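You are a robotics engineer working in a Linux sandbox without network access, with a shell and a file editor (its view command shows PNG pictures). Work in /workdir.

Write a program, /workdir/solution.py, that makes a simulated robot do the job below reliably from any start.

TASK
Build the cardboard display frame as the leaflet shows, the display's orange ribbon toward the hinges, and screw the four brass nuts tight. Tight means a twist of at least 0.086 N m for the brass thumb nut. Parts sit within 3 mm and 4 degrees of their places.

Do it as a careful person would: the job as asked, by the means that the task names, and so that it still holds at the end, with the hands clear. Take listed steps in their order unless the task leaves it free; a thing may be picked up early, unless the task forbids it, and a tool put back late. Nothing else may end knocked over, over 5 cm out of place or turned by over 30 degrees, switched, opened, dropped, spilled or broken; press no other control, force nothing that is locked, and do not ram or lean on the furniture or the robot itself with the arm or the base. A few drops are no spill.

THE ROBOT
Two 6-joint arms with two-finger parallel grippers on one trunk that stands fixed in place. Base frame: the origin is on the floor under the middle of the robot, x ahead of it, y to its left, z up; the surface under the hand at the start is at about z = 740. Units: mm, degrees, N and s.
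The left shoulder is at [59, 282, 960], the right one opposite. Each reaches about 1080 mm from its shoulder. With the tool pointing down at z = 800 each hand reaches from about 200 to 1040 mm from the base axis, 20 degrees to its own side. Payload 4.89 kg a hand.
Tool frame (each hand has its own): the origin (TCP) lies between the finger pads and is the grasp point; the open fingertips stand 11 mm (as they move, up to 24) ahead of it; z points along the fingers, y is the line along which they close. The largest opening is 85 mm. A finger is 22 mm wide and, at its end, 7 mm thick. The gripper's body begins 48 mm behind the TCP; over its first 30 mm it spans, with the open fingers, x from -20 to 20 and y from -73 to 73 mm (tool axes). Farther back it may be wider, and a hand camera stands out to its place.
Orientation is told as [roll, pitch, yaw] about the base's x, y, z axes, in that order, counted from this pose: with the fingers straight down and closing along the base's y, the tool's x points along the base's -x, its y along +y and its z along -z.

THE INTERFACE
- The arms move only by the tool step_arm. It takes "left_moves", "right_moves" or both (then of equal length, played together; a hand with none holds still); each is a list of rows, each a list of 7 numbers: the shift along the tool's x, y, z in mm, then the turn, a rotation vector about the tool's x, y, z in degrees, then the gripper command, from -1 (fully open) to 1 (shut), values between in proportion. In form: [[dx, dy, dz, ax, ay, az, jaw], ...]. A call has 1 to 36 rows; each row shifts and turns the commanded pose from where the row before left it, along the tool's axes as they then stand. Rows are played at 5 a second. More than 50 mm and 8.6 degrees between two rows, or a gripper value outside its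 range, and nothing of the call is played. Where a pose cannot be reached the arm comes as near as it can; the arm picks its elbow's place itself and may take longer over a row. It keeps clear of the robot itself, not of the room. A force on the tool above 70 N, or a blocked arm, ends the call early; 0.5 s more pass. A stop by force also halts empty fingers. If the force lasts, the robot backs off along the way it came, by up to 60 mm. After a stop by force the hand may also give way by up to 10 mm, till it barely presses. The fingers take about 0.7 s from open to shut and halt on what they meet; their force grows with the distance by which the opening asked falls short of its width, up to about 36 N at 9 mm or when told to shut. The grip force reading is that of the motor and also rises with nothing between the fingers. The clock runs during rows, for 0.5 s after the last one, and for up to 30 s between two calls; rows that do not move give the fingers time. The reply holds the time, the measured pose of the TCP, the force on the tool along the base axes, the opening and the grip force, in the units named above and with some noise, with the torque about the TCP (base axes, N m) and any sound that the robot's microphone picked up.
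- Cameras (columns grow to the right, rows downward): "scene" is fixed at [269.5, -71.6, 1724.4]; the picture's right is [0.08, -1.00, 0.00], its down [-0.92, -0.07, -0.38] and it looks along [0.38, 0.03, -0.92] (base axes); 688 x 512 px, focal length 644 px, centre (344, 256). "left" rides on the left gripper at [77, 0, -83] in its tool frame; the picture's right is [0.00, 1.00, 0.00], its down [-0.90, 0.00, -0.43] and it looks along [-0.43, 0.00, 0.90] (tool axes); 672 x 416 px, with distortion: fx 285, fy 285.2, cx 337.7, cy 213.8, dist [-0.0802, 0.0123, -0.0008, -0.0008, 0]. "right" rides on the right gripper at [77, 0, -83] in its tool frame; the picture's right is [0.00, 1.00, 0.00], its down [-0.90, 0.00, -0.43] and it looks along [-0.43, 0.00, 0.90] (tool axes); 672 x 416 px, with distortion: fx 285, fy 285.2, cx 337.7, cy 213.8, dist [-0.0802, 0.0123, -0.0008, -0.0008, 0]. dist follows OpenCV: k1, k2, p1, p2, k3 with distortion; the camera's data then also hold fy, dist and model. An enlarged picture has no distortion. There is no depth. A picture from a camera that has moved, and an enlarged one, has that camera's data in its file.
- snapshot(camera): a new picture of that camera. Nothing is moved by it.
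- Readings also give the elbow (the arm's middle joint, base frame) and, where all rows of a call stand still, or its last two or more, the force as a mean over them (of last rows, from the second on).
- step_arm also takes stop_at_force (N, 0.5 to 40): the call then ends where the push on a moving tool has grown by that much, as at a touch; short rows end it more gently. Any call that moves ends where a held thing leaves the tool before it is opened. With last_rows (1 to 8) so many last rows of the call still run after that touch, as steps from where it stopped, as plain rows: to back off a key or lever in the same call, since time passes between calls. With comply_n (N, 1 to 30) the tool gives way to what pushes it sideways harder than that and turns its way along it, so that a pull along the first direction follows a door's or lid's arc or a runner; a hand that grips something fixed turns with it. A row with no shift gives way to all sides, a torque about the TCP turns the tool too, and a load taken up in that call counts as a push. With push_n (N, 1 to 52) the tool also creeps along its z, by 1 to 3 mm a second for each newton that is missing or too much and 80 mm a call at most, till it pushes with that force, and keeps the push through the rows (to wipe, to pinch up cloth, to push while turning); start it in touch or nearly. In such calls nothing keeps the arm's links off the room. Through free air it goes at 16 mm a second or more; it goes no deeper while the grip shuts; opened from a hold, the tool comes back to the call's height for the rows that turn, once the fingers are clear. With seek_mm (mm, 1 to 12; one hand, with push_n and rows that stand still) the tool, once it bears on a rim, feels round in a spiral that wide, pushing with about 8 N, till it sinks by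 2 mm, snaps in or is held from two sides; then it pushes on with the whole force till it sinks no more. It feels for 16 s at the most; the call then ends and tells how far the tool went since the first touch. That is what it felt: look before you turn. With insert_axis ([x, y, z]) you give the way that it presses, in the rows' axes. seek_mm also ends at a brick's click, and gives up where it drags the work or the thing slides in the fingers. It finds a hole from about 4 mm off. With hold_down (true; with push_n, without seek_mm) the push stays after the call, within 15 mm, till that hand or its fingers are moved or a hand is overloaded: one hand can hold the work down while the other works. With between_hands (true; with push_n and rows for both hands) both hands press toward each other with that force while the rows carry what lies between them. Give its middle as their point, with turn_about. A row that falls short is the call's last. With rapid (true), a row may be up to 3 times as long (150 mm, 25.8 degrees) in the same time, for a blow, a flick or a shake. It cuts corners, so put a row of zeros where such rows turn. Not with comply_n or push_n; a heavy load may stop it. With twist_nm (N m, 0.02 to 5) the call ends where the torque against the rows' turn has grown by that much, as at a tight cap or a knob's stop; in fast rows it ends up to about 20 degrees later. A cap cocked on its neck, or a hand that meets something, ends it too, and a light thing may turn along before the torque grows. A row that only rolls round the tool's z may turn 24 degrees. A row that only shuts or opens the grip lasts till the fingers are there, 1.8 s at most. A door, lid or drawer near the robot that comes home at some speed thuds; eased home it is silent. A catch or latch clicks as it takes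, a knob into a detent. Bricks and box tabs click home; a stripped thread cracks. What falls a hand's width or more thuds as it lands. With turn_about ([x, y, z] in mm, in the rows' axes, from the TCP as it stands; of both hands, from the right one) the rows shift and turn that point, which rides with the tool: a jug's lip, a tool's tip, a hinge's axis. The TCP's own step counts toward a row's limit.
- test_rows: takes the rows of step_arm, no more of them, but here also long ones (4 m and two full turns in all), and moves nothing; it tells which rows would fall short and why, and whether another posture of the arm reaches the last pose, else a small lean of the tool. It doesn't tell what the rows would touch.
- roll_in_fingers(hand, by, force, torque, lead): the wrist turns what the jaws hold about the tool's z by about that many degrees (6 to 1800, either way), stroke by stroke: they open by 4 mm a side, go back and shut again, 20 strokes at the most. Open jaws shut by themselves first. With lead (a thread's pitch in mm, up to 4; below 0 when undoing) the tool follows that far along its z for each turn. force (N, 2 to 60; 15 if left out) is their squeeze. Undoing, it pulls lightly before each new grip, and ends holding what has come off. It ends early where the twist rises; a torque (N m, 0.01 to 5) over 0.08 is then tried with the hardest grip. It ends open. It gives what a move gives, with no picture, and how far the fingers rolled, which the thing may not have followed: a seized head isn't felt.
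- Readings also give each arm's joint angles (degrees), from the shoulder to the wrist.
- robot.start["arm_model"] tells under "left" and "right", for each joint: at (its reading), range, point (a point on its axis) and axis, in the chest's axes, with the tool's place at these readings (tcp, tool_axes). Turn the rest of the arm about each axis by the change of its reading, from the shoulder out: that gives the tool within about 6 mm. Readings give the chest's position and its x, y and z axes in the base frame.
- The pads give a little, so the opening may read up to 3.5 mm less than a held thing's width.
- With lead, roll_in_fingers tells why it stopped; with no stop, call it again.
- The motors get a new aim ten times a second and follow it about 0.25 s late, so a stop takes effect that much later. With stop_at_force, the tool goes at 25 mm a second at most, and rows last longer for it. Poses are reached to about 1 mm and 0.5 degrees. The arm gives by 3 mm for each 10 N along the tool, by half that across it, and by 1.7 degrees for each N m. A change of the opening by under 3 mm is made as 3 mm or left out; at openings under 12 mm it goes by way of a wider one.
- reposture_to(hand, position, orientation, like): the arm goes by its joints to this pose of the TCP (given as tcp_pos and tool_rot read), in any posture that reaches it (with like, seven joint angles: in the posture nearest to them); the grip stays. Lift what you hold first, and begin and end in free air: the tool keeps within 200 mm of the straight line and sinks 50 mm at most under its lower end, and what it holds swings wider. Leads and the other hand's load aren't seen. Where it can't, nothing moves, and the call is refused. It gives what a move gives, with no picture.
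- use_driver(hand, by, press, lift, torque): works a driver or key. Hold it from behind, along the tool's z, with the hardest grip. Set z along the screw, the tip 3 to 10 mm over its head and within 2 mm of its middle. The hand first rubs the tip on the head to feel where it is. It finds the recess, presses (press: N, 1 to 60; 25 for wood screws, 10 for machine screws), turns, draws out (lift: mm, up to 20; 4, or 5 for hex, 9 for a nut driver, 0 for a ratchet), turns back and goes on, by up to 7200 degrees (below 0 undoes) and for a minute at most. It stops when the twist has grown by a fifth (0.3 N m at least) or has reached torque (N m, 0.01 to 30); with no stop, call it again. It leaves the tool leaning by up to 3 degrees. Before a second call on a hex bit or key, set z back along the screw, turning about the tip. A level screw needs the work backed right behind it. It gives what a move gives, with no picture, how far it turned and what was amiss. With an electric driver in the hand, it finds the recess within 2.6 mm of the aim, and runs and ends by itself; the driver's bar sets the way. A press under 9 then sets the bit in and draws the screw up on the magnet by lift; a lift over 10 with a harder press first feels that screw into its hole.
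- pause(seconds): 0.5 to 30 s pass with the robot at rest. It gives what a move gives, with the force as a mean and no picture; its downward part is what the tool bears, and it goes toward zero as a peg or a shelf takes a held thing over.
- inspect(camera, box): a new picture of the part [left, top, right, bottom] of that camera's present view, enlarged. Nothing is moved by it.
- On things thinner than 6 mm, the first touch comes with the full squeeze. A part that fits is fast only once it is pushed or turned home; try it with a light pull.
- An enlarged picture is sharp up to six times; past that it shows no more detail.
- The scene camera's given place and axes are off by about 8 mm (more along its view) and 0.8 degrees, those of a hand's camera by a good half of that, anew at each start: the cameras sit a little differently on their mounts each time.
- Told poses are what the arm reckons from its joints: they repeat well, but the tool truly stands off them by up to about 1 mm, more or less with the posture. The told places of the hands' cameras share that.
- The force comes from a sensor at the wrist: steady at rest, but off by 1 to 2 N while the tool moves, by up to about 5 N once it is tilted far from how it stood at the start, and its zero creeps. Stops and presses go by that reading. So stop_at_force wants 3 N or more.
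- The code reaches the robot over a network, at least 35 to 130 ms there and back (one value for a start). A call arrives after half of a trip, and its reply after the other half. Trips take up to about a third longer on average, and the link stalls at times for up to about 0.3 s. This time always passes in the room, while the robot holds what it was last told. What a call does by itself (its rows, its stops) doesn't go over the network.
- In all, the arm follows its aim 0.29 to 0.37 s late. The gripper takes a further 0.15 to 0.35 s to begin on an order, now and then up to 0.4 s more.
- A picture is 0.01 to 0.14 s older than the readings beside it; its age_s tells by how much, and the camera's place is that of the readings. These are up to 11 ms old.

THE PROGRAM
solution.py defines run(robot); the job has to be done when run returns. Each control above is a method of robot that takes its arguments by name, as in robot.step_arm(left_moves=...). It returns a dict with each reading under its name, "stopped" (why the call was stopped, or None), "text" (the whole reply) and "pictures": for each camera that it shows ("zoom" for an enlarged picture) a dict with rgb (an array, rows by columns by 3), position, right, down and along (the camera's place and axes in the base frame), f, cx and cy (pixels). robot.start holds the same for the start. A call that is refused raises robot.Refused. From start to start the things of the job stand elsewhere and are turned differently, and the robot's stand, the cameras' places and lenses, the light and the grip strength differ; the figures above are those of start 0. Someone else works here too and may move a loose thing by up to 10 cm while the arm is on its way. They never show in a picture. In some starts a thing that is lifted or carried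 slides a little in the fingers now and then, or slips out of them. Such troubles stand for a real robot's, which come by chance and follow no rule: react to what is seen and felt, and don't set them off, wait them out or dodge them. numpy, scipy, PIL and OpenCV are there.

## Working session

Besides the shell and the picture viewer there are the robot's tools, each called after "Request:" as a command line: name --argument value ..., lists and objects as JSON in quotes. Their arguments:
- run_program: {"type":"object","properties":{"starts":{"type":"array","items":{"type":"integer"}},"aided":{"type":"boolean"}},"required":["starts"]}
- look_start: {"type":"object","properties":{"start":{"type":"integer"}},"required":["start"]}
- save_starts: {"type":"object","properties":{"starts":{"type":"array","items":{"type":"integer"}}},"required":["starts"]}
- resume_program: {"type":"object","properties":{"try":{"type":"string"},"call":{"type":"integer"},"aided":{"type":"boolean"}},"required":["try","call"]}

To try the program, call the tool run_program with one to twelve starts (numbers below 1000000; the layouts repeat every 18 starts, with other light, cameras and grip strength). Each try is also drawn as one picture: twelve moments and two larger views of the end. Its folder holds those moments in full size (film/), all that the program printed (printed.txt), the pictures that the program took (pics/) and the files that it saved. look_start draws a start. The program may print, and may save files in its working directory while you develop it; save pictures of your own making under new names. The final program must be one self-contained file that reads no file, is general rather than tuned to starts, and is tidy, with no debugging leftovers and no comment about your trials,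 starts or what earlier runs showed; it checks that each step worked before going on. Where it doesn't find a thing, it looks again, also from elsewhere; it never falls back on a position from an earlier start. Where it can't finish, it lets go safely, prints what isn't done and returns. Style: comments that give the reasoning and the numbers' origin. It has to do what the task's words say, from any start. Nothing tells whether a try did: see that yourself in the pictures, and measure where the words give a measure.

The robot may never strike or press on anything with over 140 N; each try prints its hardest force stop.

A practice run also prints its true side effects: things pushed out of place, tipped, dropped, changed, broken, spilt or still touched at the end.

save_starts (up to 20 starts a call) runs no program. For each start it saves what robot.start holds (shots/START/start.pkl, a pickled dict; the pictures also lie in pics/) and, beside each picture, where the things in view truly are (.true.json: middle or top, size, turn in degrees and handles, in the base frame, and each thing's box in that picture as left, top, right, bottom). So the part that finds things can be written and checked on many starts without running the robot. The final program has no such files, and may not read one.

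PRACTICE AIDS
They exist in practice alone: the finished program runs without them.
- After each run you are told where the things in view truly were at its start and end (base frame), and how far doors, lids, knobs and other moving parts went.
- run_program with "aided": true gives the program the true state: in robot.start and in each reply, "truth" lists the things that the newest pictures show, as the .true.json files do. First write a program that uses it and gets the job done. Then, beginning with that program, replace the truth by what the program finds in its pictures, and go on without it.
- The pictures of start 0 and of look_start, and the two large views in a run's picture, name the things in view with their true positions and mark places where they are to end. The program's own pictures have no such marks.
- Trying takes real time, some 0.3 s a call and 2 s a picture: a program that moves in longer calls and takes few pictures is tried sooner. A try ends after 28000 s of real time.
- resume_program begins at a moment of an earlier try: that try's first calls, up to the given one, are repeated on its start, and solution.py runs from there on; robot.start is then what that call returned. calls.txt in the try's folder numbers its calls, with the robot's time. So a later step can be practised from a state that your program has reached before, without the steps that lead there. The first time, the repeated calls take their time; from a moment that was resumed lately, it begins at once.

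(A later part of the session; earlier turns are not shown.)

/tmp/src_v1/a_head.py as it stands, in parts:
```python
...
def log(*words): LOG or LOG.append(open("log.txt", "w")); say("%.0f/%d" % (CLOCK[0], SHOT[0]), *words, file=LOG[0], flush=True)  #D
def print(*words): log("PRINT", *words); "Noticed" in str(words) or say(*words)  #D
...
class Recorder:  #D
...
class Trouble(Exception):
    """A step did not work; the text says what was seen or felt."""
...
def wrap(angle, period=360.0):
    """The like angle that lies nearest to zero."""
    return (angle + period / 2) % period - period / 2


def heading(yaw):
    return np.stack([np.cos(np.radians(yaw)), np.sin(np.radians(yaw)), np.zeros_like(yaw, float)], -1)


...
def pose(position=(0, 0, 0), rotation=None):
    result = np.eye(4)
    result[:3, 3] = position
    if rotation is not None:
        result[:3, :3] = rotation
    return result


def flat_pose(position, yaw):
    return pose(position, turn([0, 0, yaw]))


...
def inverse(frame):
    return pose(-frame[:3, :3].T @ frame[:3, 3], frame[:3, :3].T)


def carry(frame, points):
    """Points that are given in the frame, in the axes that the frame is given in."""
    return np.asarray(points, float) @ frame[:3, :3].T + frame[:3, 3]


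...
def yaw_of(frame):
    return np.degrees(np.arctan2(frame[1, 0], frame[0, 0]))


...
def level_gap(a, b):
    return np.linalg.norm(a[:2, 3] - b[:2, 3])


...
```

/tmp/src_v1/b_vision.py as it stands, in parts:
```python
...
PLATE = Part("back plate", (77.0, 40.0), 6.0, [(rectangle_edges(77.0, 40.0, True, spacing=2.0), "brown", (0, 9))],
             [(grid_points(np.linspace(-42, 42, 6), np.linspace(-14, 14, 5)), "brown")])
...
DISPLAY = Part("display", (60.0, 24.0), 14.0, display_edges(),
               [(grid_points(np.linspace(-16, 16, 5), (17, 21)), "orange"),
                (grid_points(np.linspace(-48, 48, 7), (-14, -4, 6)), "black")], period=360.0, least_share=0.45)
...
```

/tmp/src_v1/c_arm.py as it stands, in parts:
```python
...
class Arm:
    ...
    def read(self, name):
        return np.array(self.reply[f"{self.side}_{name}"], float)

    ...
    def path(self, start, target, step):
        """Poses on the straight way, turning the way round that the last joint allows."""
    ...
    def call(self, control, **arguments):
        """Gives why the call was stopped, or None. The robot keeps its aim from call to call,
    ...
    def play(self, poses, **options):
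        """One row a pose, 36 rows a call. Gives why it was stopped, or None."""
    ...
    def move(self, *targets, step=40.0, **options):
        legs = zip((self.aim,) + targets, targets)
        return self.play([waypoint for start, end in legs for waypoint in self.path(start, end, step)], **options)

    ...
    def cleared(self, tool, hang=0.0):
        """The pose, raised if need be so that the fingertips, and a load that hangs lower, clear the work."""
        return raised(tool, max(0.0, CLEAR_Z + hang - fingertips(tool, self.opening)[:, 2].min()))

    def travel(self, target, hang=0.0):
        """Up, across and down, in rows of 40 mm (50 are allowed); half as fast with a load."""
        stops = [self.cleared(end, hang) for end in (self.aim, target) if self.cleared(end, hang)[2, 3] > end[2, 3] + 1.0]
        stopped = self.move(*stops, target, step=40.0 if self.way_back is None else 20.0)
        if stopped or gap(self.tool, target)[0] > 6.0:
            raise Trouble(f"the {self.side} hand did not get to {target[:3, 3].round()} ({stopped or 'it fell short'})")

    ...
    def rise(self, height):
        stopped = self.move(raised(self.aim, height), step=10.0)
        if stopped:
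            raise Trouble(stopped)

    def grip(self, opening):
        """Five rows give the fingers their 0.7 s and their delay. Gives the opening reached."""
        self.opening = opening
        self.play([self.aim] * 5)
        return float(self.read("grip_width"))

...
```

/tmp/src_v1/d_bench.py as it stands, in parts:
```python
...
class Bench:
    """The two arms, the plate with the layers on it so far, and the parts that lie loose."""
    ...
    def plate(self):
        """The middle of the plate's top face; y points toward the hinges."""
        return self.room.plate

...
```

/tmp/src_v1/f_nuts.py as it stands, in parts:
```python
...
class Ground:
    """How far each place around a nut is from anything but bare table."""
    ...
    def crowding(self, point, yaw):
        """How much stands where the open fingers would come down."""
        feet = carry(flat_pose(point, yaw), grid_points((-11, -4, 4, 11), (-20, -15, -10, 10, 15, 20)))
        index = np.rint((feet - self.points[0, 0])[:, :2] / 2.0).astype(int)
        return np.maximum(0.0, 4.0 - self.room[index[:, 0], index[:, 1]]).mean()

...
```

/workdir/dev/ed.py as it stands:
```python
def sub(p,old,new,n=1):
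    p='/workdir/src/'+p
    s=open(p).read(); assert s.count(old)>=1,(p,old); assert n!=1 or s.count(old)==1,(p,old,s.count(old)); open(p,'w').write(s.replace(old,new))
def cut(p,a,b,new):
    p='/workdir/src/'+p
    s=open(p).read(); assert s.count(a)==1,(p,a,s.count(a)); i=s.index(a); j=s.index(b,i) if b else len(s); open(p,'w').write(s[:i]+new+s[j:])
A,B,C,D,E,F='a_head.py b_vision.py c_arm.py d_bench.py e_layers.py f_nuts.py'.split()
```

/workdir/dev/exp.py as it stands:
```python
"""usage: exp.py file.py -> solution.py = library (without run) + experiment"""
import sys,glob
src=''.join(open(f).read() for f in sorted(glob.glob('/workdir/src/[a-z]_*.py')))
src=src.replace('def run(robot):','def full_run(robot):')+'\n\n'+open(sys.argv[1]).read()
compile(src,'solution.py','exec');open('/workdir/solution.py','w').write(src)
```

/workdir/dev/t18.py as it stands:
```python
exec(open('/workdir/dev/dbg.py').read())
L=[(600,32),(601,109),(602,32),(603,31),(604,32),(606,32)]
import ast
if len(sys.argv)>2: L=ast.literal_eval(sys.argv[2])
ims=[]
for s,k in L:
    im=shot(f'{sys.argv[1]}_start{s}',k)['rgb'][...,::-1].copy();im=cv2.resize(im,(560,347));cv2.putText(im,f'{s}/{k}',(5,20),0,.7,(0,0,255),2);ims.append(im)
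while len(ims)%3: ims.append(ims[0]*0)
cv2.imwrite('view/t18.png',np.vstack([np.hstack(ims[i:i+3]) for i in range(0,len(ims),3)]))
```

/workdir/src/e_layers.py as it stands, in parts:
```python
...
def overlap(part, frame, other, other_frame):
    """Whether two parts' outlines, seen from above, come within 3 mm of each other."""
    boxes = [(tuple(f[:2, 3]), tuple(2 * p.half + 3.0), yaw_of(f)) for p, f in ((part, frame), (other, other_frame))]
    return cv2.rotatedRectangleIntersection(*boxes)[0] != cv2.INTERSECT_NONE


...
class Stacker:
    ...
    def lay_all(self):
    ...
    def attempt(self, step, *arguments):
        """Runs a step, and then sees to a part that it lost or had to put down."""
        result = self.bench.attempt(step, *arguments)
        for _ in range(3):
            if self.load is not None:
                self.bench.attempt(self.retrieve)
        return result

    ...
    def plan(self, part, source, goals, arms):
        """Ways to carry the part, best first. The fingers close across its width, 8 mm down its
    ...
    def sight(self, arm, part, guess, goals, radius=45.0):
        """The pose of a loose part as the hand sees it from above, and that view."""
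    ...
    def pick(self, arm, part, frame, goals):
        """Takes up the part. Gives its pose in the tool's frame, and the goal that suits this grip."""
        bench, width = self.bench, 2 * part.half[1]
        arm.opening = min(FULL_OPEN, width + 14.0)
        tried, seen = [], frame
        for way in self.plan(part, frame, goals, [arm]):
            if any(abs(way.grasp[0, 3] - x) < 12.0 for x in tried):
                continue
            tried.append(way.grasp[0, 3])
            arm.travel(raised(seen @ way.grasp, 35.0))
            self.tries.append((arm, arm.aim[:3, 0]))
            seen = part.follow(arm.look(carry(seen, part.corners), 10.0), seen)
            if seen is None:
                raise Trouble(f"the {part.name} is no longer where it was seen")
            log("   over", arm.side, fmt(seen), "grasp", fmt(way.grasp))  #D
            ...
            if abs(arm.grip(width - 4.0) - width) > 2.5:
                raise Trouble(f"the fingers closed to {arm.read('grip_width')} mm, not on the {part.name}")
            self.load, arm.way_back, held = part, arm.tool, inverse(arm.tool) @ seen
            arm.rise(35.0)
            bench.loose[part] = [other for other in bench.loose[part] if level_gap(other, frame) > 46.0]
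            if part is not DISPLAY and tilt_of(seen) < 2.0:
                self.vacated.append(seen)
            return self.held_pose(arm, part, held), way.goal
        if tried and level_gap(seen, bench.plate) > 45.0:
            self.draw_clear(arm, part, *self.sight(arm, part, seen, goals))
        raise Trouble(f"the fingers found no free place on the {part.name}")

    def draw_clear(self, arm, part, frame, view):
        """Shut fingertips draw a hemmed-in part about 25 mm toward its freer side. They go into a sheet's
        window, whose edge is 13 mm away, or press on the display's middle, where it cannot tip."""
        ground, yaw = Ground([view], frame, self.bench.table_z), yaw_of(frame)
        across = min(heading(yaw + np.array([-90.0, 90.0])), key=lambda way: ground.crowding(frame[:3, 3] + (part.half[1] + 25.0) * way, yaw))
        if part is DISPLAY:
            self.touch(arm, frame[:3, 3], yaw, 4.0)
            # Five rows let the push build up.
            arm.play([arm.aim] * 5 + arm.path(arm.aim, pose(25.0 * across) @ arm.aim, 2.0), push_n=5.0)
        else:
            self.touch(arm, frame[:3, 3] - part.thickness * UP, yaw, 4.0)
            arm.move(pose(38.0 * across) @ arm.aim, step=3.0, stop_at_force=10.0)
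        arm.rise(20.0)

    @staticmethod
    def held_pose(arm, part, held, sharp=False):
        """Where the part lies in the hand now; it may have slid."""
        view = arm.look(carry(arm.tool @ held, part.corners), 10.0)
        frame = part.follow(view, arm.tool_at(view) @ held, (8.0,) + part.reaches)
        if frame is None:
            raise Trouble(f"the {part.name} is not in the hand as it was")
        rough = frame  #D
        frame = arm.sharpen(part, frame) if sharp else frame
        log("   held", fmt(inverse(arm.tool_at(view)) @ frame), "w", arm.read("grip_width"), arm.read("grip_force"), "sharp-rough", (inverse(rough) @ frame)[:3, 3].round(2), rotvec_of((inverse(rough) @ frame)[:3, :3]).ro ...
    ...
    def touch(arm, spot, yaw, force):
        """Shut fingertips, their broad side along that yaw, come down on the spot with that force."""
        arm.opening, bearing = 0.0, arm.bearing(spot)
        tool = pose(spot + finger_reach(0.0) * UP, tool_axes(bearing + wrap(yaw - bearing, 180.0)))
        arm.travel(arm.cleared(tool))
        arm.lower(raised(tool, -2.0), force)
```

```bash
cd /workdir; grep -n "DROP" runs/058_start613/log.txt; awk '/DROP display/{f=1} f' runs/058_start613/log.txt | head -40; echo; awk '/DROP green/{f=1} f' runs/058_start612/log.txt | grep -v "follow share\|outline shares\|joint\|tips share" | cut -c1-200 | head -120
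```

```text
14:103/31 PRINT DROP brown spacer [-117.  -28.   65.] yaw -9
58:242/69 PRINT DROP brown spacer [141. -63.  64.] yaw -9
101:389/113 PRINT DROP display [56. 36. 63.] yaw 58
389/113 PRINT DROP display [56. 36. 63.] yaw 58
392/113 PRINT Noticed: test drop.
392/113 TROUBLE in bring
417/116 check: absent display
423/125 overview plate [658.8   38.34 758.42] yaw -28.44 tilt 0.02
423/125 survey {'brown spacer': [], 'display': [], 'white frame': [array([555., 161.]), array([ 733., -213.])], 'green bezel': [array([633., 238.])]}
444/137 overview plate [475.16 292.31 737.71] yaw -134.99 tilt 0.01
444/137 survey {'brown spacer': [], 'display': [], 'white frame': [array([555., 161.]), array([ 733., -213.])], 'green bezel': [array([633., 238.])]}
444/137 overview plate [660.48  29.35 748.2 ] yaw -27.95 tilt 0.05
444/137 survey {'brown spacer': [], 'display': [], 'white frame': [array([555., 161.]), array([ 733., -213.])], 'green bezel': [array([633., 238.])]}
444/137 overview plate [661.88  30.03 748.26] yaw -28.12 tilt 0.06
444/137 survey {'brown spacer': [], 'display': [], 'white frame': [array([555., 161.]), array([ 733., -213.])], 'green bezel': [array([633., 238.])]}
469/149 overview plate [667.15  34.53 741.88] yaw -27.70 tilt 0.09
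469/149 survey {'brown spacer': [], 'display': [], 'white frame': [array([555., 161.]), array([ 733., -213.])], 'green bezel': [array([633., 238.])]}
469/149 overview plate [660.97  29.34 749.54] yaw -28.11 tilt 0.19
469/149 survey {'brown spacer': [], 'display': [], 'white frame': [array([555., 161.]), array([ 733., -213.])], 'green bezel': [array([633., 238.])]}
469/149 overview plate [662.3   29.47 748.62] yaw -28.19 tilt 0.12
469/149 survey {'brown spacer': [], 'display': [], 'white frame': [array([555., 161.]), array([ 733., -213.])], 'green bezel': [array([633., 238.])]}
469/149 PRINT The display is not to be seen; it may lie under another part.
483/150 sighted green bezel [608.65 240.3  755.72] yaw 135.58 tilt 0.13
486/151       follow share 0.95
486/151    over left [608.58 240.02 755.79] yaw 135.60 tilt 0.04 grasp [-0.    0.    5.73] yaw -0.00 tilt 180.00
495/152       follow share 0.94
495/152    held [-0.21 -0.12  5.38] yaw 0.18 tilt 179.67 w 78.1 17.0 sharp-rough [0. 0. 0.] [0. 0. 0.]
500/153       follow share 0.92
500/153    held [-0.17 -0.09  5.35] yaw 0.18 tilt 179.77 w 78.1 16.9 sharp-rough [0. 0. 0.] [0. 0. 0.]
500/153    stop left 503.3 stopped in row 10 (left hand): the force on the tool changed by as much as was asked; the commanded pose now l [0.2 0.7 1.2]
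525/156 check: absent display
530/165 overview plate [658.48  38.21 760.15] yaw -28.46 tilt 0.01
530/165 survey {'brown spacer': [], 'display': [], 'white frame': [array([555., 161.]), array([ 733., -213.])], 'green bezel': [array([478.,  85.])]}
552/177 overview plate None
552/177 survey {'brown spacer': [], 'display': [], 'white frame': [array([555., 161.]), array([ 733., -213.])], 'green bezel': [array([478.,  85.])]}
552/177 overview plate [660.62  29.44 748.  ] yaw -28.04 tilt 0.03
552/177 survey {'brown spacer': [], 'display': [], 'white frame': [array([555., 161.]), array([ 733., -213.])], 'green bezel': [array([478.,  85.])]}
552/177 overview plate [661.76  29.8  748.14] yaw -28.13 tilt 0.06
552/177 survey {'brown spacer': [], 'display': [], 'white frame': [array([555., 161.]), array([ 733., -213.])], 'green bezel': [array([478.,  85.])]}
576/189 overview plate [669.87  36.84 738.5 ] yaw -27.97 tilt 0.05
576/189 survey {'brown spacer': [], 'display': [], 'white frame': [array([555., 161.]), array([ 733., -213.])], 'green bezel': [array([478.,  85.])]}
576/189 overview plate [660.78  29.08 749.71] yaw -28.10 tilt 0.21
576/189 survey {'brown spacer': [], 'display': [], 'white frame': [array([555., 161.]), array([ 733., -213.])], 'green bezel': [array([478.,  85.])]}

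901/259 PRINT DROP green bezel [-36.  60.  67.] yaw 4
905/259 PRINT Noticed: test drop.
905/259 TROUBLE in bring
917/260 sighted green bezel [621.86 123.16 762.08] yaw 139.13 tilt 27.98
917/260 PRINT The green bezel lies partly on the plate.
919/261 sighted green bezel [621.91 123.02 761.94] yaw 139.10 tilt 27.90
923/262    over left [621.91 123.33 761.76] yaw 139.13 tilt 27.95 grasp [ 0.    0.   10.73] yaw 180.00 tilt 180.00
934/262 PRINT Noticed: the fingers closed to 75.2 mm, not on the green bezel.
934/262 TROUBLE in retrieve
966/265 check: absent green bezel
971/274 overview plate [598.11  74.82 733.83] yaw -45.48 tilt 0.01
971/274 survey {'brown spacer': [], 'display': [], 'white frame': [], 'green bezel': [array([616., 144.])]}
980/277 plate right [601.82  54.45 746.71] yaw -45.67 tilt 0.00 share 0.65
984/278 sighted green bezel [621.17 123.74 761.23] yaw 138.91 tilt 27.94
987/279    over right [621.2  123.73 761.91] yaw 138.93 tilt 27.77 grasp [22.   -0.   10.73] yaw -0.00 tilt 180.00
997/279    stop right 998.4 stopped in row 3 (right hand): the held thing left the tool; the commanded pose is now the measured one [ 0.8 -1.6 -1.6]
998/279 PRINT Noticed: stopped in row 3 (right hand): the held thing left the tool; the commanded pose is now the measured one.
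998/279 TROUBLE in bring
1013/280 sighted green bezel [620.98 123.06 761.62] yaw 138.94 tilt 28.00
1013/280 PRINT The green bezel lies partly on the plate.
1022/281 sighted green bezel [621.5  122.82 761.95] yaw 138.86 tilt 27.96
1026/282    over left [621.73 122.87 762.07] yaw 138.83 tilt 27.94 grasp [-0.    0.   10.73] yaw -0.00 tilt 180.00
1037/282    stop left 1038.0 stopped in row 3 (left hand): the held thing left the tool; the commanded pose is now the measured one [ 0.2 -1.6  1.5]
1038/282 PRINT Noticed: stopped in row 3 (left hand): the held thing left the tool; the commanded pose is now the measured one.
1038/282 TROUBLE in retrieve
1054/283 sighted green bezel [620.44 122.05 762.03] yaw 138.69 tilt 28.20
1054/283 PRINT The green bezel lies partly on the plate.
1056/284 sighted green bezel [620.47 121.95 762.27] yaw 138.68 tilt 28.20
1060/285    over left [620.97 121.98 761.75] yaw 138.69 tilt 28.14 grasp [ 0.    0.   10.73] yaw 180.00 tilt 180.00
1062/285    stop left 1064.5 stopped in row 9 (left hand): the force on the tool changed by as much as was asked; the commanded pose now li [-0.3 -1.1  3.2]
1069/286    over left [620.53 122.26 762.1 ] yaw 138.68 tilt 28.25 grasp [-22.    -0.    10.73] yaw 180.00 tilt 180.00
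1079/286    stop left 1080.0 stopped in row 3 (left hand): the held thing left the tool; the commanded pose is now the measured one [-0.3 -1.6  1.1]
1080/286 PRINT Noticed: stopped in row 3 (left hand): the held thing left the tool; the commanded pose is now the measured one.
1080/286 TROUBLE in retrieve
1095/287 sighted green bezel [619.78 121.71 762.24] yaw 138.42 tilt 28.58
1095/287 PRINT The green bezel lies partly on the plate.
1097/288 sighted green bezel [619.91 121.73 762.19] yaw 138.44 tilt 28.47
1100/289    over left [620.26 121.8  762.17] yaw 138.36 tilt 28.56 grasp [-0.    0.   10.73] yaw -0.00 tilt 180.00
1109/290 PRINT Noticed: the green bezel is not in the hand as it was.
1109/290 TROUBLE in retrieve
1120/293 check green bezel [[-32.96, 59.03, 16.73], [-37.7, 49.36, -20.59], [-33.31, 69.43, 16.27], [-38.05, 59.76, -21.06]] False
1120/293 PRINT The green bezel lies amiss on the stack.
1123/294 sighted green bezel [619.55 121.54 762.05] yaw 138.21 tilt 28.58
1126/295    over left [619.89 121.34 762.2 ] yaw 138.16 tilt 28.54 grasp [-0.    0.   10.73] yaw -0.00 tilt 180.00
1136/295    stop left 1137.2 stopped in row 3 (left hand): the held thing left the tool; the commanded pose is now the measured one [-0.1 -1.7  2.2]
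1137/295 PRINT Noticed: stopped in row 3 (left hand): the held thing left the tool; the commanded pose is now the measured one.
1137/295 TROUBLE in check
1152/296 sighted green bezel [619.24 121.18 761.92] yaw 138.09 tilt 28.56
1152/296 PRINT The green bezel lies partly on the plate.
1162/297 sighted green bezel [618.31 121.87 761.61] yaw 138.13 tilt 28.52
1165/298    over right [618.3  121.82 762.1 ] yaw 138.13 tilt 28.47 grasp [22.   -0.   10.73] yaw -0.00 tilt 180.00
1176/298    stop right 1177.5 stopped in row 3 (right hand): the held thing left the tool; the commanded pose is now the measured one [ 0.6 -1.3 -1.9]
1178/298 PRINT Noticed: stopped in row 3 (right hand): the held thing left the tool; the commanded pose is now the measured one.
1178/298 TROUBLE in retrieve
1192/299 sighted green bezel [616.28 121.19 761.69] yaw 137.05 tilt 28.62
1192/299 PRINT The green bezel lies partly on the plate.
1195/300 sighted green bezel [616.37 121.35 762.17] yaw 137.15 tilt 28.68
1198/301    over right [616.37 121.29 762.08] yaw 137.09 tilt 28.69 grasp [ 0.    0.   10.73] yaw 180.00 tilt 180.00
1210/301 PRINT Noticed: the fingers closed to 75.2 mm, not on the green bezel.
1210/301 TROUBLE in retrieve
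1224/304 check green bezel [[-36.24, 58.05, 17.21], [-39.56, 48.53, -19.99], [-36.4, 64.81, 15.94], [-39.71, 55.29, -21.26]] False
1224/304 PRINT The green bezel lies amiss on the stack.
1233/305 sighted green bezel [616.33 121.15 761.9 ] yaw 136.81 tilt 28.63
1236/306    over right [616.09 120.65 762.2 ] yaw 136.87 tilt 28.59 grasp [ 0.    0.   10.73] yaw 180.00 tilt 180.00
1247/306    stop right 1248.1 stopped in row 3 (right hand): the held thing left the tool; the commanded pose is now the measured one [ 0.6 -1.2 -1.7]
1248/306 PRINT Noticed: stopped in row 3 (right hand): the held thing left the tool; the commanded pose is now the measured one.
1248/306 TROUBLE in check
1263/307 sighted green bezel [614.72 120.28 762.28] yaw 136.62 tilt 28.97
1263/307 PRINT The green bezel lies partly on the plate.
1265/308 sighted green bezel [614.76 120.3  762.29] yaw 136.64 tilt 29.03
1269/309    over right [614.84 120.08 762.32] yaw 136.63 tilt 28.97 grasp [-0.    0.   10.73] yaw -0.00 tilt 180.00
1279/309    stop right 1280.0 stopped in row 3 (right hand): the held thing left the tool; the commanded pose is now the measured one [ 0.4 -1.2 -1.8]
1280/309 PRINT Noticed: stopped in row 3 (right hand): the held thing left the tool; the commanded pose is now the measured one.
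1280/309 TROUBLE in retrieve
1294/310 sighted green bezel [614.63 119.36 762.24] yaw 136.36 tilt 28.96
1294/310 PRINT The green bezel lies partly on the plate.
1297/311 sighted green bezel [614.62 119.6  762.5 ] yaw 136.44 tilt 29.15
1300/312    over right [614.63 119.34 762.54] yaw 136.42 tilt 29.07 grasp [ 0.    0.   10.73] yaw 180.00 tilt 180.00
1310/312    stop right 1311.6 stopped in row 3 (right hand): the held thing left the tool; the commanded pose is now the measured one [ 0.5 -1.2 -2. ]
1312/312 PRINT Noticed: stopped in row 3 (right hand): the held thing left the tool; the commanded pose is now the measured one.
1312/312 TROUBLE in retrieve
1326/313 sighted green bezel [613.95 119.05 762.19] yaw 136.28 tilt 29.24
1326/313 PRINT The green bezel lies partly on the plate.
1336/314 sighted green bezel [614.58 118.34 762.73] yaw 136.24 tilt 29.28
1340/315    over left [614.88 118.81 762.61] yaw 136.22 tilt 29.16 grasp [ 0.    0.   10.73] yaw 180.00 tilt 180.00
1351/315    stop left 1352.3 stopped in row 3 (left hand): the held thing left the tool; the commanded pose is now the measured one [-0.5 -1.   2.2]
1352/315 PRINT Noticed: stopped in row 3 (left hand): the held thing left the tool; the commanded pose is now the measured one.
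1352/315 TROUBLE in retrieve
1366/318 check green bezel [[-35.92, 55.95, 17.39], [-38.03, 45.73, -21.14], [-35.99, 60.56, 17.07], [-38.1, 50.35, -21.46]] False
1366/318 PRINT The green bezel lies amiss on the stack.
1376/319 sighted green bezel [613.2  118.56 762.49] yaw 136.12 tilt 29.39
1380/320    over right [613.12 118.5  762.64] yaw 136.08 tilt 29.46 grasp [-0.    0.   10.73] yaw -0.00 tilt 180.00
1392/320    stop right 1392.8 stopped in row 3 (right hand): the held thing left the tool; the commanded pose is now the measured one [ 0.3 -1.4 -2. ]
1393/320 PRINT Noticed: stopped in row 3 (right hand): the held thing left the tool; the commanded pose is now the measured one.
1393/320 TROUBLE in check
1407/321 sighted green bezel [612.84 118.32 762.13] yaw 135.54 tilt 29.15
1407/321 PRINT The green bezel lies partly on the plate.
1410/322 sighted green bezel [612.89 118.37 762.38] yaw 135.56 tilt 29.16
1413/323    over right [612.81 118.01 762.57] yaw 135.61 tilt 29.31 grasp [ 0.    0.   10.73] yaw 180.00 tilt 180.00
1425/323    stop right 1425.8 stopped in row 3 (right hand): the held thing left the tool; the commanded pose is now the measured one [ 0.4 -1.3 -1.7]
1426/323 PRINT Noticed: stopped in row 3 (right hand): the held thing left the tool; the commanded pose is now the measured one.
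1426/323 TROUBLE in retrieve
1440/324 sighted green bezel [612.24 117.53 762.41] yaw 135.30 tilt 29.37
1440/324 PRINT The green bezel lies partly on the plate.
1449/325 sighted green bezel [612.88 117.28 762.99] yaw 135.31 tilt 29.48
1452/326    over left [612.97 117.03 762.71] yaw 135.24 tilt 29.47 grasp [-0.    0.   10.73] yaw -0.00 tilt 180.00
1464/326    stop left 1465.1 stopped in row 3 (left hand): the held thing left the tool; the commanded pose is now the measured one [-1.1 -1.2  2.4]
1465/326 PRINT Noticed: stopped in row 3 (left hand): the held thing left the tool; the commanded pose is now the measured one.
1465/326 TROUBLE in retrieve
1480/327 sighted green bezel [612.72 117.46 762.6 ] yaw 135.02 tilt 29.18
1480/327 PRINT The green bezel lies partly on the plate.
1482/328 sighted green bezel [612.93 117.23 762.83] yaw 135.07 tilt 29.32
1486/329    over left [613.15 117.11 762.32] yaw 135.04 tilt 29.24 grasp [ 0.    0.   10.73] yaw 180.00 tilt 180.00
1496/329    stop left 1497.5 stopped in row 3 (left hand): the held thing left the tool; the commanded pose is now the measured one [-1.5 -0.8  1.3]
1498/329 PRINT Noticed: stopped in row 3 (left hand): the held thing left the tool; the commanded pose is now the measured one.
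1498/329 TROUBLE in retrieve
1513/332 check green bezel [[-36.82, 55.62, 17.0], [-37.63, 45.68, -21.09], [-36.83, 57.29, 16.7], [-37.64, 47.35, -21.39]] False
1513/332 PRINT The green bezel lies amiss on the stack.
1524/333 sighted green bezel [611.94 117.72 762.49] yaw 134.94 tilt 29.29
1527/334    over right [612.16 117.22 762.31] yaw 134.99 tilt 29.26 grasp [-0.    0.   10.73] yaw -0.00 tilt 180.00
```

```bash
cd /workdir; python dev/t18.py 058 "[(613,114),(613,115),(613,116),(612,260),(612,262),(612,290)]"; awk '/DROP green/{f=1} f' runs/058_start612/log.txt | grep -v "follow share\|outline shares\|joint\|tips share" | cut -c1-200 | tail -32
```

```text
1648/350    stop right 1650.3 stopped in row 8 (right hand): the held thing left the tool; the commanded pose is now the measured one [-1.3 -0.4 -0.4]
1650/350 PRINT Noticed: the right hand did not get to [766. -48. 791.] (stopped in row 8 (right hand): the held thing left the tool; the commanded pose is now the measured one).
1650/350 TROUBLE in check
1664/351 sighted green bezel [648.41  61.75 760.86] yaw 136.39 tilt 19.75
1664/351 PRINT The green bezel lies partly on the plate.
1667/352 sighted green bezel [648.25  62.02 761.1 ] yaw 136.39 tilt 19.67
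1670/353    over right [648.35  62.02 761.09] yaw 136.41 tilt 19.91 grasp [-0.    0.   10.73] yaw -0.00 tilt 180.00
1679/354    held [-0.11 -0.03 11.03] yaw 0.07 tilt 179.66 w 78.1 19.5 sharp-rough [0. 0. 0.] [0. 0. 0.]
1679/354    stop right 1681.3 stopped in row 6 (right hand): the held thing left the tool; the commanded pose is now the measured one [-0.7 -0.7 -0.8]
1681/354 PRINT Noticed: the right hand did not get to [766. -48. 792.] (stopped in row 6 (right hand): the held thing left the tool; the commanded pose is now the measured one).
1681/354 TROUBLE in retrieve
1695/355 sighted green bezel [673.32  37.97 762.28] yaw 136.48 tilt 7.68
1695/355 PRINT The green bezel lies partly on the plate.
1698/356 sighted green bezel [673.46  37.96 762.98] yaw 136.48 tilt 7.74
1701/357    over right [673.61  37.9  762.91] yaw 136.52 tilt 7.66 grasp [ 0.    0.   10.73] yaw 180.00 tilt 180.00
1711/358    held [ 0.09  0.04 10.29] yaw 179.83 tilt 179.62 w 78.1 20.3 sharp-rough [0. 0. 0.] [0. 0. 0.]
1715/359    held [ 0.1   0.   10.18] yaw 179.82 tilt 179.36 w 78.1 19.8 sharp-rough [0. 0. 0.] [0. 0. 0.]
1715/359    stop right 1718.5 stopped in row 10 (right hand): the force on the tool changed by as much as was asked; the commanded pose now  [-0.9 -0.4  0.8]
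1744/362 check: absent green bezel
1748/371 overview plate [593.06  72.2  743.68] yaw -42.92 tilt 0.12
1748/371 survey {'brown spacer': [], 'display': [], 'white frame': [], 'green bezel': [array([761., -26.])]}
1757/374 plate left [600.92  51.85 746.92] yaw -43.11 tilt 0.00 share 0.68
1761/375 sighted green bezel [765.59 -48.71 755.74] yaw 136.11 tilt 0.05
1764/376    over left [765.61 -48.82 755.82] yaw 136.16 tilt 0.09 grasp [-0.    0.    5.73] yaw -0.00 tilt 180.00
1778/377    held [ 0.3  -0.01  4.68] yaw 0.17 tilt 179.55 w 78.1 5.5 sharp-rough [0. 0. 0.] [0. 0. 0.]
1782/378    near studs [-0.29 -0.23  0.  ] share 0.76
1785/381    held [ 0.29 -0.05  4.99] yaw 0.15 tilt 179.53 w 78.1 19.2 sharp-rough [ 0.04 -0.03  0.21] [ 0.06 -0.13 -0.07]
1789/381    hover [[0.45, -0.18], [-0.05, -0.18], [0.44, 0.8], [-0.06, 0.8]]
1791/381    lowered: touched False short 0.1 entered 5.3 [[-0.59, 0.5], [-1.09, 0.49], [-0.6, 1.47], [-1.1, 1.47]]
1797/386 plate left [600.39  51.44 746.97] yaw -42.85 tilt 0.01 share 0.71
1797/386 check green bezel [[-0.47, 0.38, 0.25], [-0.56, 0.38, 0.23], [-0.47, 0.54, -0.06], [-0.56, 0.54, -0.08]] True
1802/386 PRINT level 6
```

View /workdir/view/t18.png

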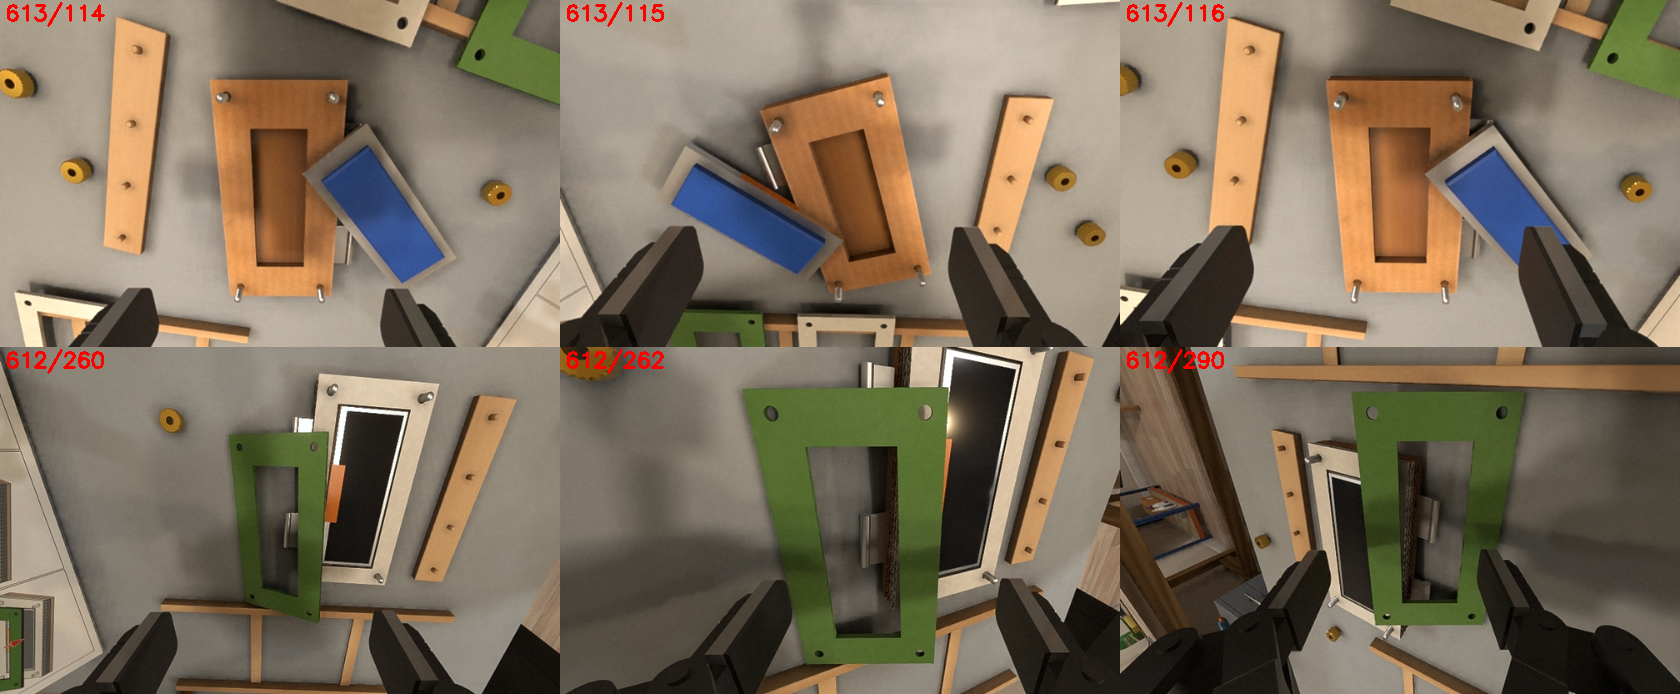

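```bash
cd /workdir; cat > /tmp/e2.py <<'EOF'
exec(open('/workdir/dev/ed.py').read())
cut(E,'    def draw_clear(self','    @staticmethod\n    def held_pose','''    def draw_clear(self, arm, part, frame, view):
        """Shut fingertips draw a hemmed-in part about 25 mm off the plate, or else toward its freer side. They
        go into a sheet's window, whose edge is 13 mm away, or press on the display's middle, where it cannot tip."""
        bench, middle, yaw = self.bench, frame[:3, 3], yaw_of(frame)
        ground = Ground([view], frame, bench.table_z)
        away = (middle - bench.plate[:3, 3]) * overlap(part, frame, PLATE, bench.plate)
        across = min(heading(yaw + np.array([-90.0, 90.0])),
                     key=lambda way: ground.crowding(middle + (part.half[1] + 25.0) * way, yaw) - way @ away / 10)
        if part is DISPLAY:
            self.touch(arm, middle, yaw, 4.0)
            # Five rows let the push build up.
            arm.play([arm.aim] * 5 + arm.path(arm.aim, pose(25.0 * across) @ arm.aim, 2.0), push_n=5.0)
        else:
            self.touch(arm, np.array([*middle[:2], carry(frame, part.corners)[:, 2].min() - 1.0]), yaw, 4.0)
            arm.move(pose(38.0 * across) @ arm.aim, step=3.0, stop_at_force=10.0)
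        arm.rise(25.0)

''')
sub(E,'''        tried, seen = [], frame
        for way in self.plan(part, frame, goals, [arm]):
''','''        tried, seen, beside_plate = [], frame, level_gap(frame, bench.plate) > 45.0
        # Where a sheet leans by over 12 degrees, the table keeps the lower finger off its edge.
        if beside_plate and part is not DISPLAY and abs(frame[2, 1]) > np.sin(np.radians(12.0)):
            self.draw_clear(arm, part, *self.sight(arm, part, frame, goals))
            raise Trouble(f"the {part.name} leaned too steeply to be gripped")
        for way in self.plan(part, frame, goals, [arm]):
''')
sub(E,'''        if tried and level_gap(seen, bench.plate) > 45.0:
''','''        if tried and beside_plate:
''')
EOF
python /tmp/e2.py
cat > dev/x_lean.py <<'EOF'
class Dropper(Stacker):
    def __init__(self, bench, rng):
        super().__init__(bench); self.rng, self.dropped = rng, set()
    def check_studs(self, arm, part, held, goal):
        level = self.bench.level
        if level not in self.dropped and part is not DISPLAY and level != 0:
            self.dropped.add(level)
            off = np.array([self.rng.uniform(-45, 45), self.rng.choice([-1, 1]) * self.rng.uniform(45, 75), 0.0])
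            over = arm.cleared(pose(self.bench.plate[:3, :3] @ off) @ goal @ flat_pose((0, 0, 0), self.rng.uniform(-12, 12)) @ inverse(held), hang=8.0)
            arm.travel(over, hang=8.0)
            rel = inverse(self.bench.plate) @ arm.tool @ held
            log("PRINT DROP", part.name, rel[:3, 3].round(), "yaw %.0f" % wrap(yaw_of(rel), part.period))
            arm.way_back = None
            arm.grip(min(85, 2 * part.half[1] + 7))
            arm.call("pause", seconds=1.0)
            raise Trouble("test drop")
        return super().check_studs(arm, part, held, goal)

def run(robot):
    rng = np.random.default_rng(int(np.asarray(robot.start["pictures"]["scene"]["rgb"], np.int64).sum()))
    robot = Recorder(robot)
    bench = Bench(robot)
    if all(any(bench.attempt(bench.calibrate, arm) for _ in range(4)) for arm in bench.arms):
        Dropper(bench, rng).lay_all()
    for arm in bench.arms:
        bench.attempt(bench.park, arm)
    print("level", bench.level)
EOF
python dev/exp.py dev/x_lean.py; python dev/names.py | grep -v "unused local"
```

```text
unused globals {'run', 'full_run'}
max line 151
```

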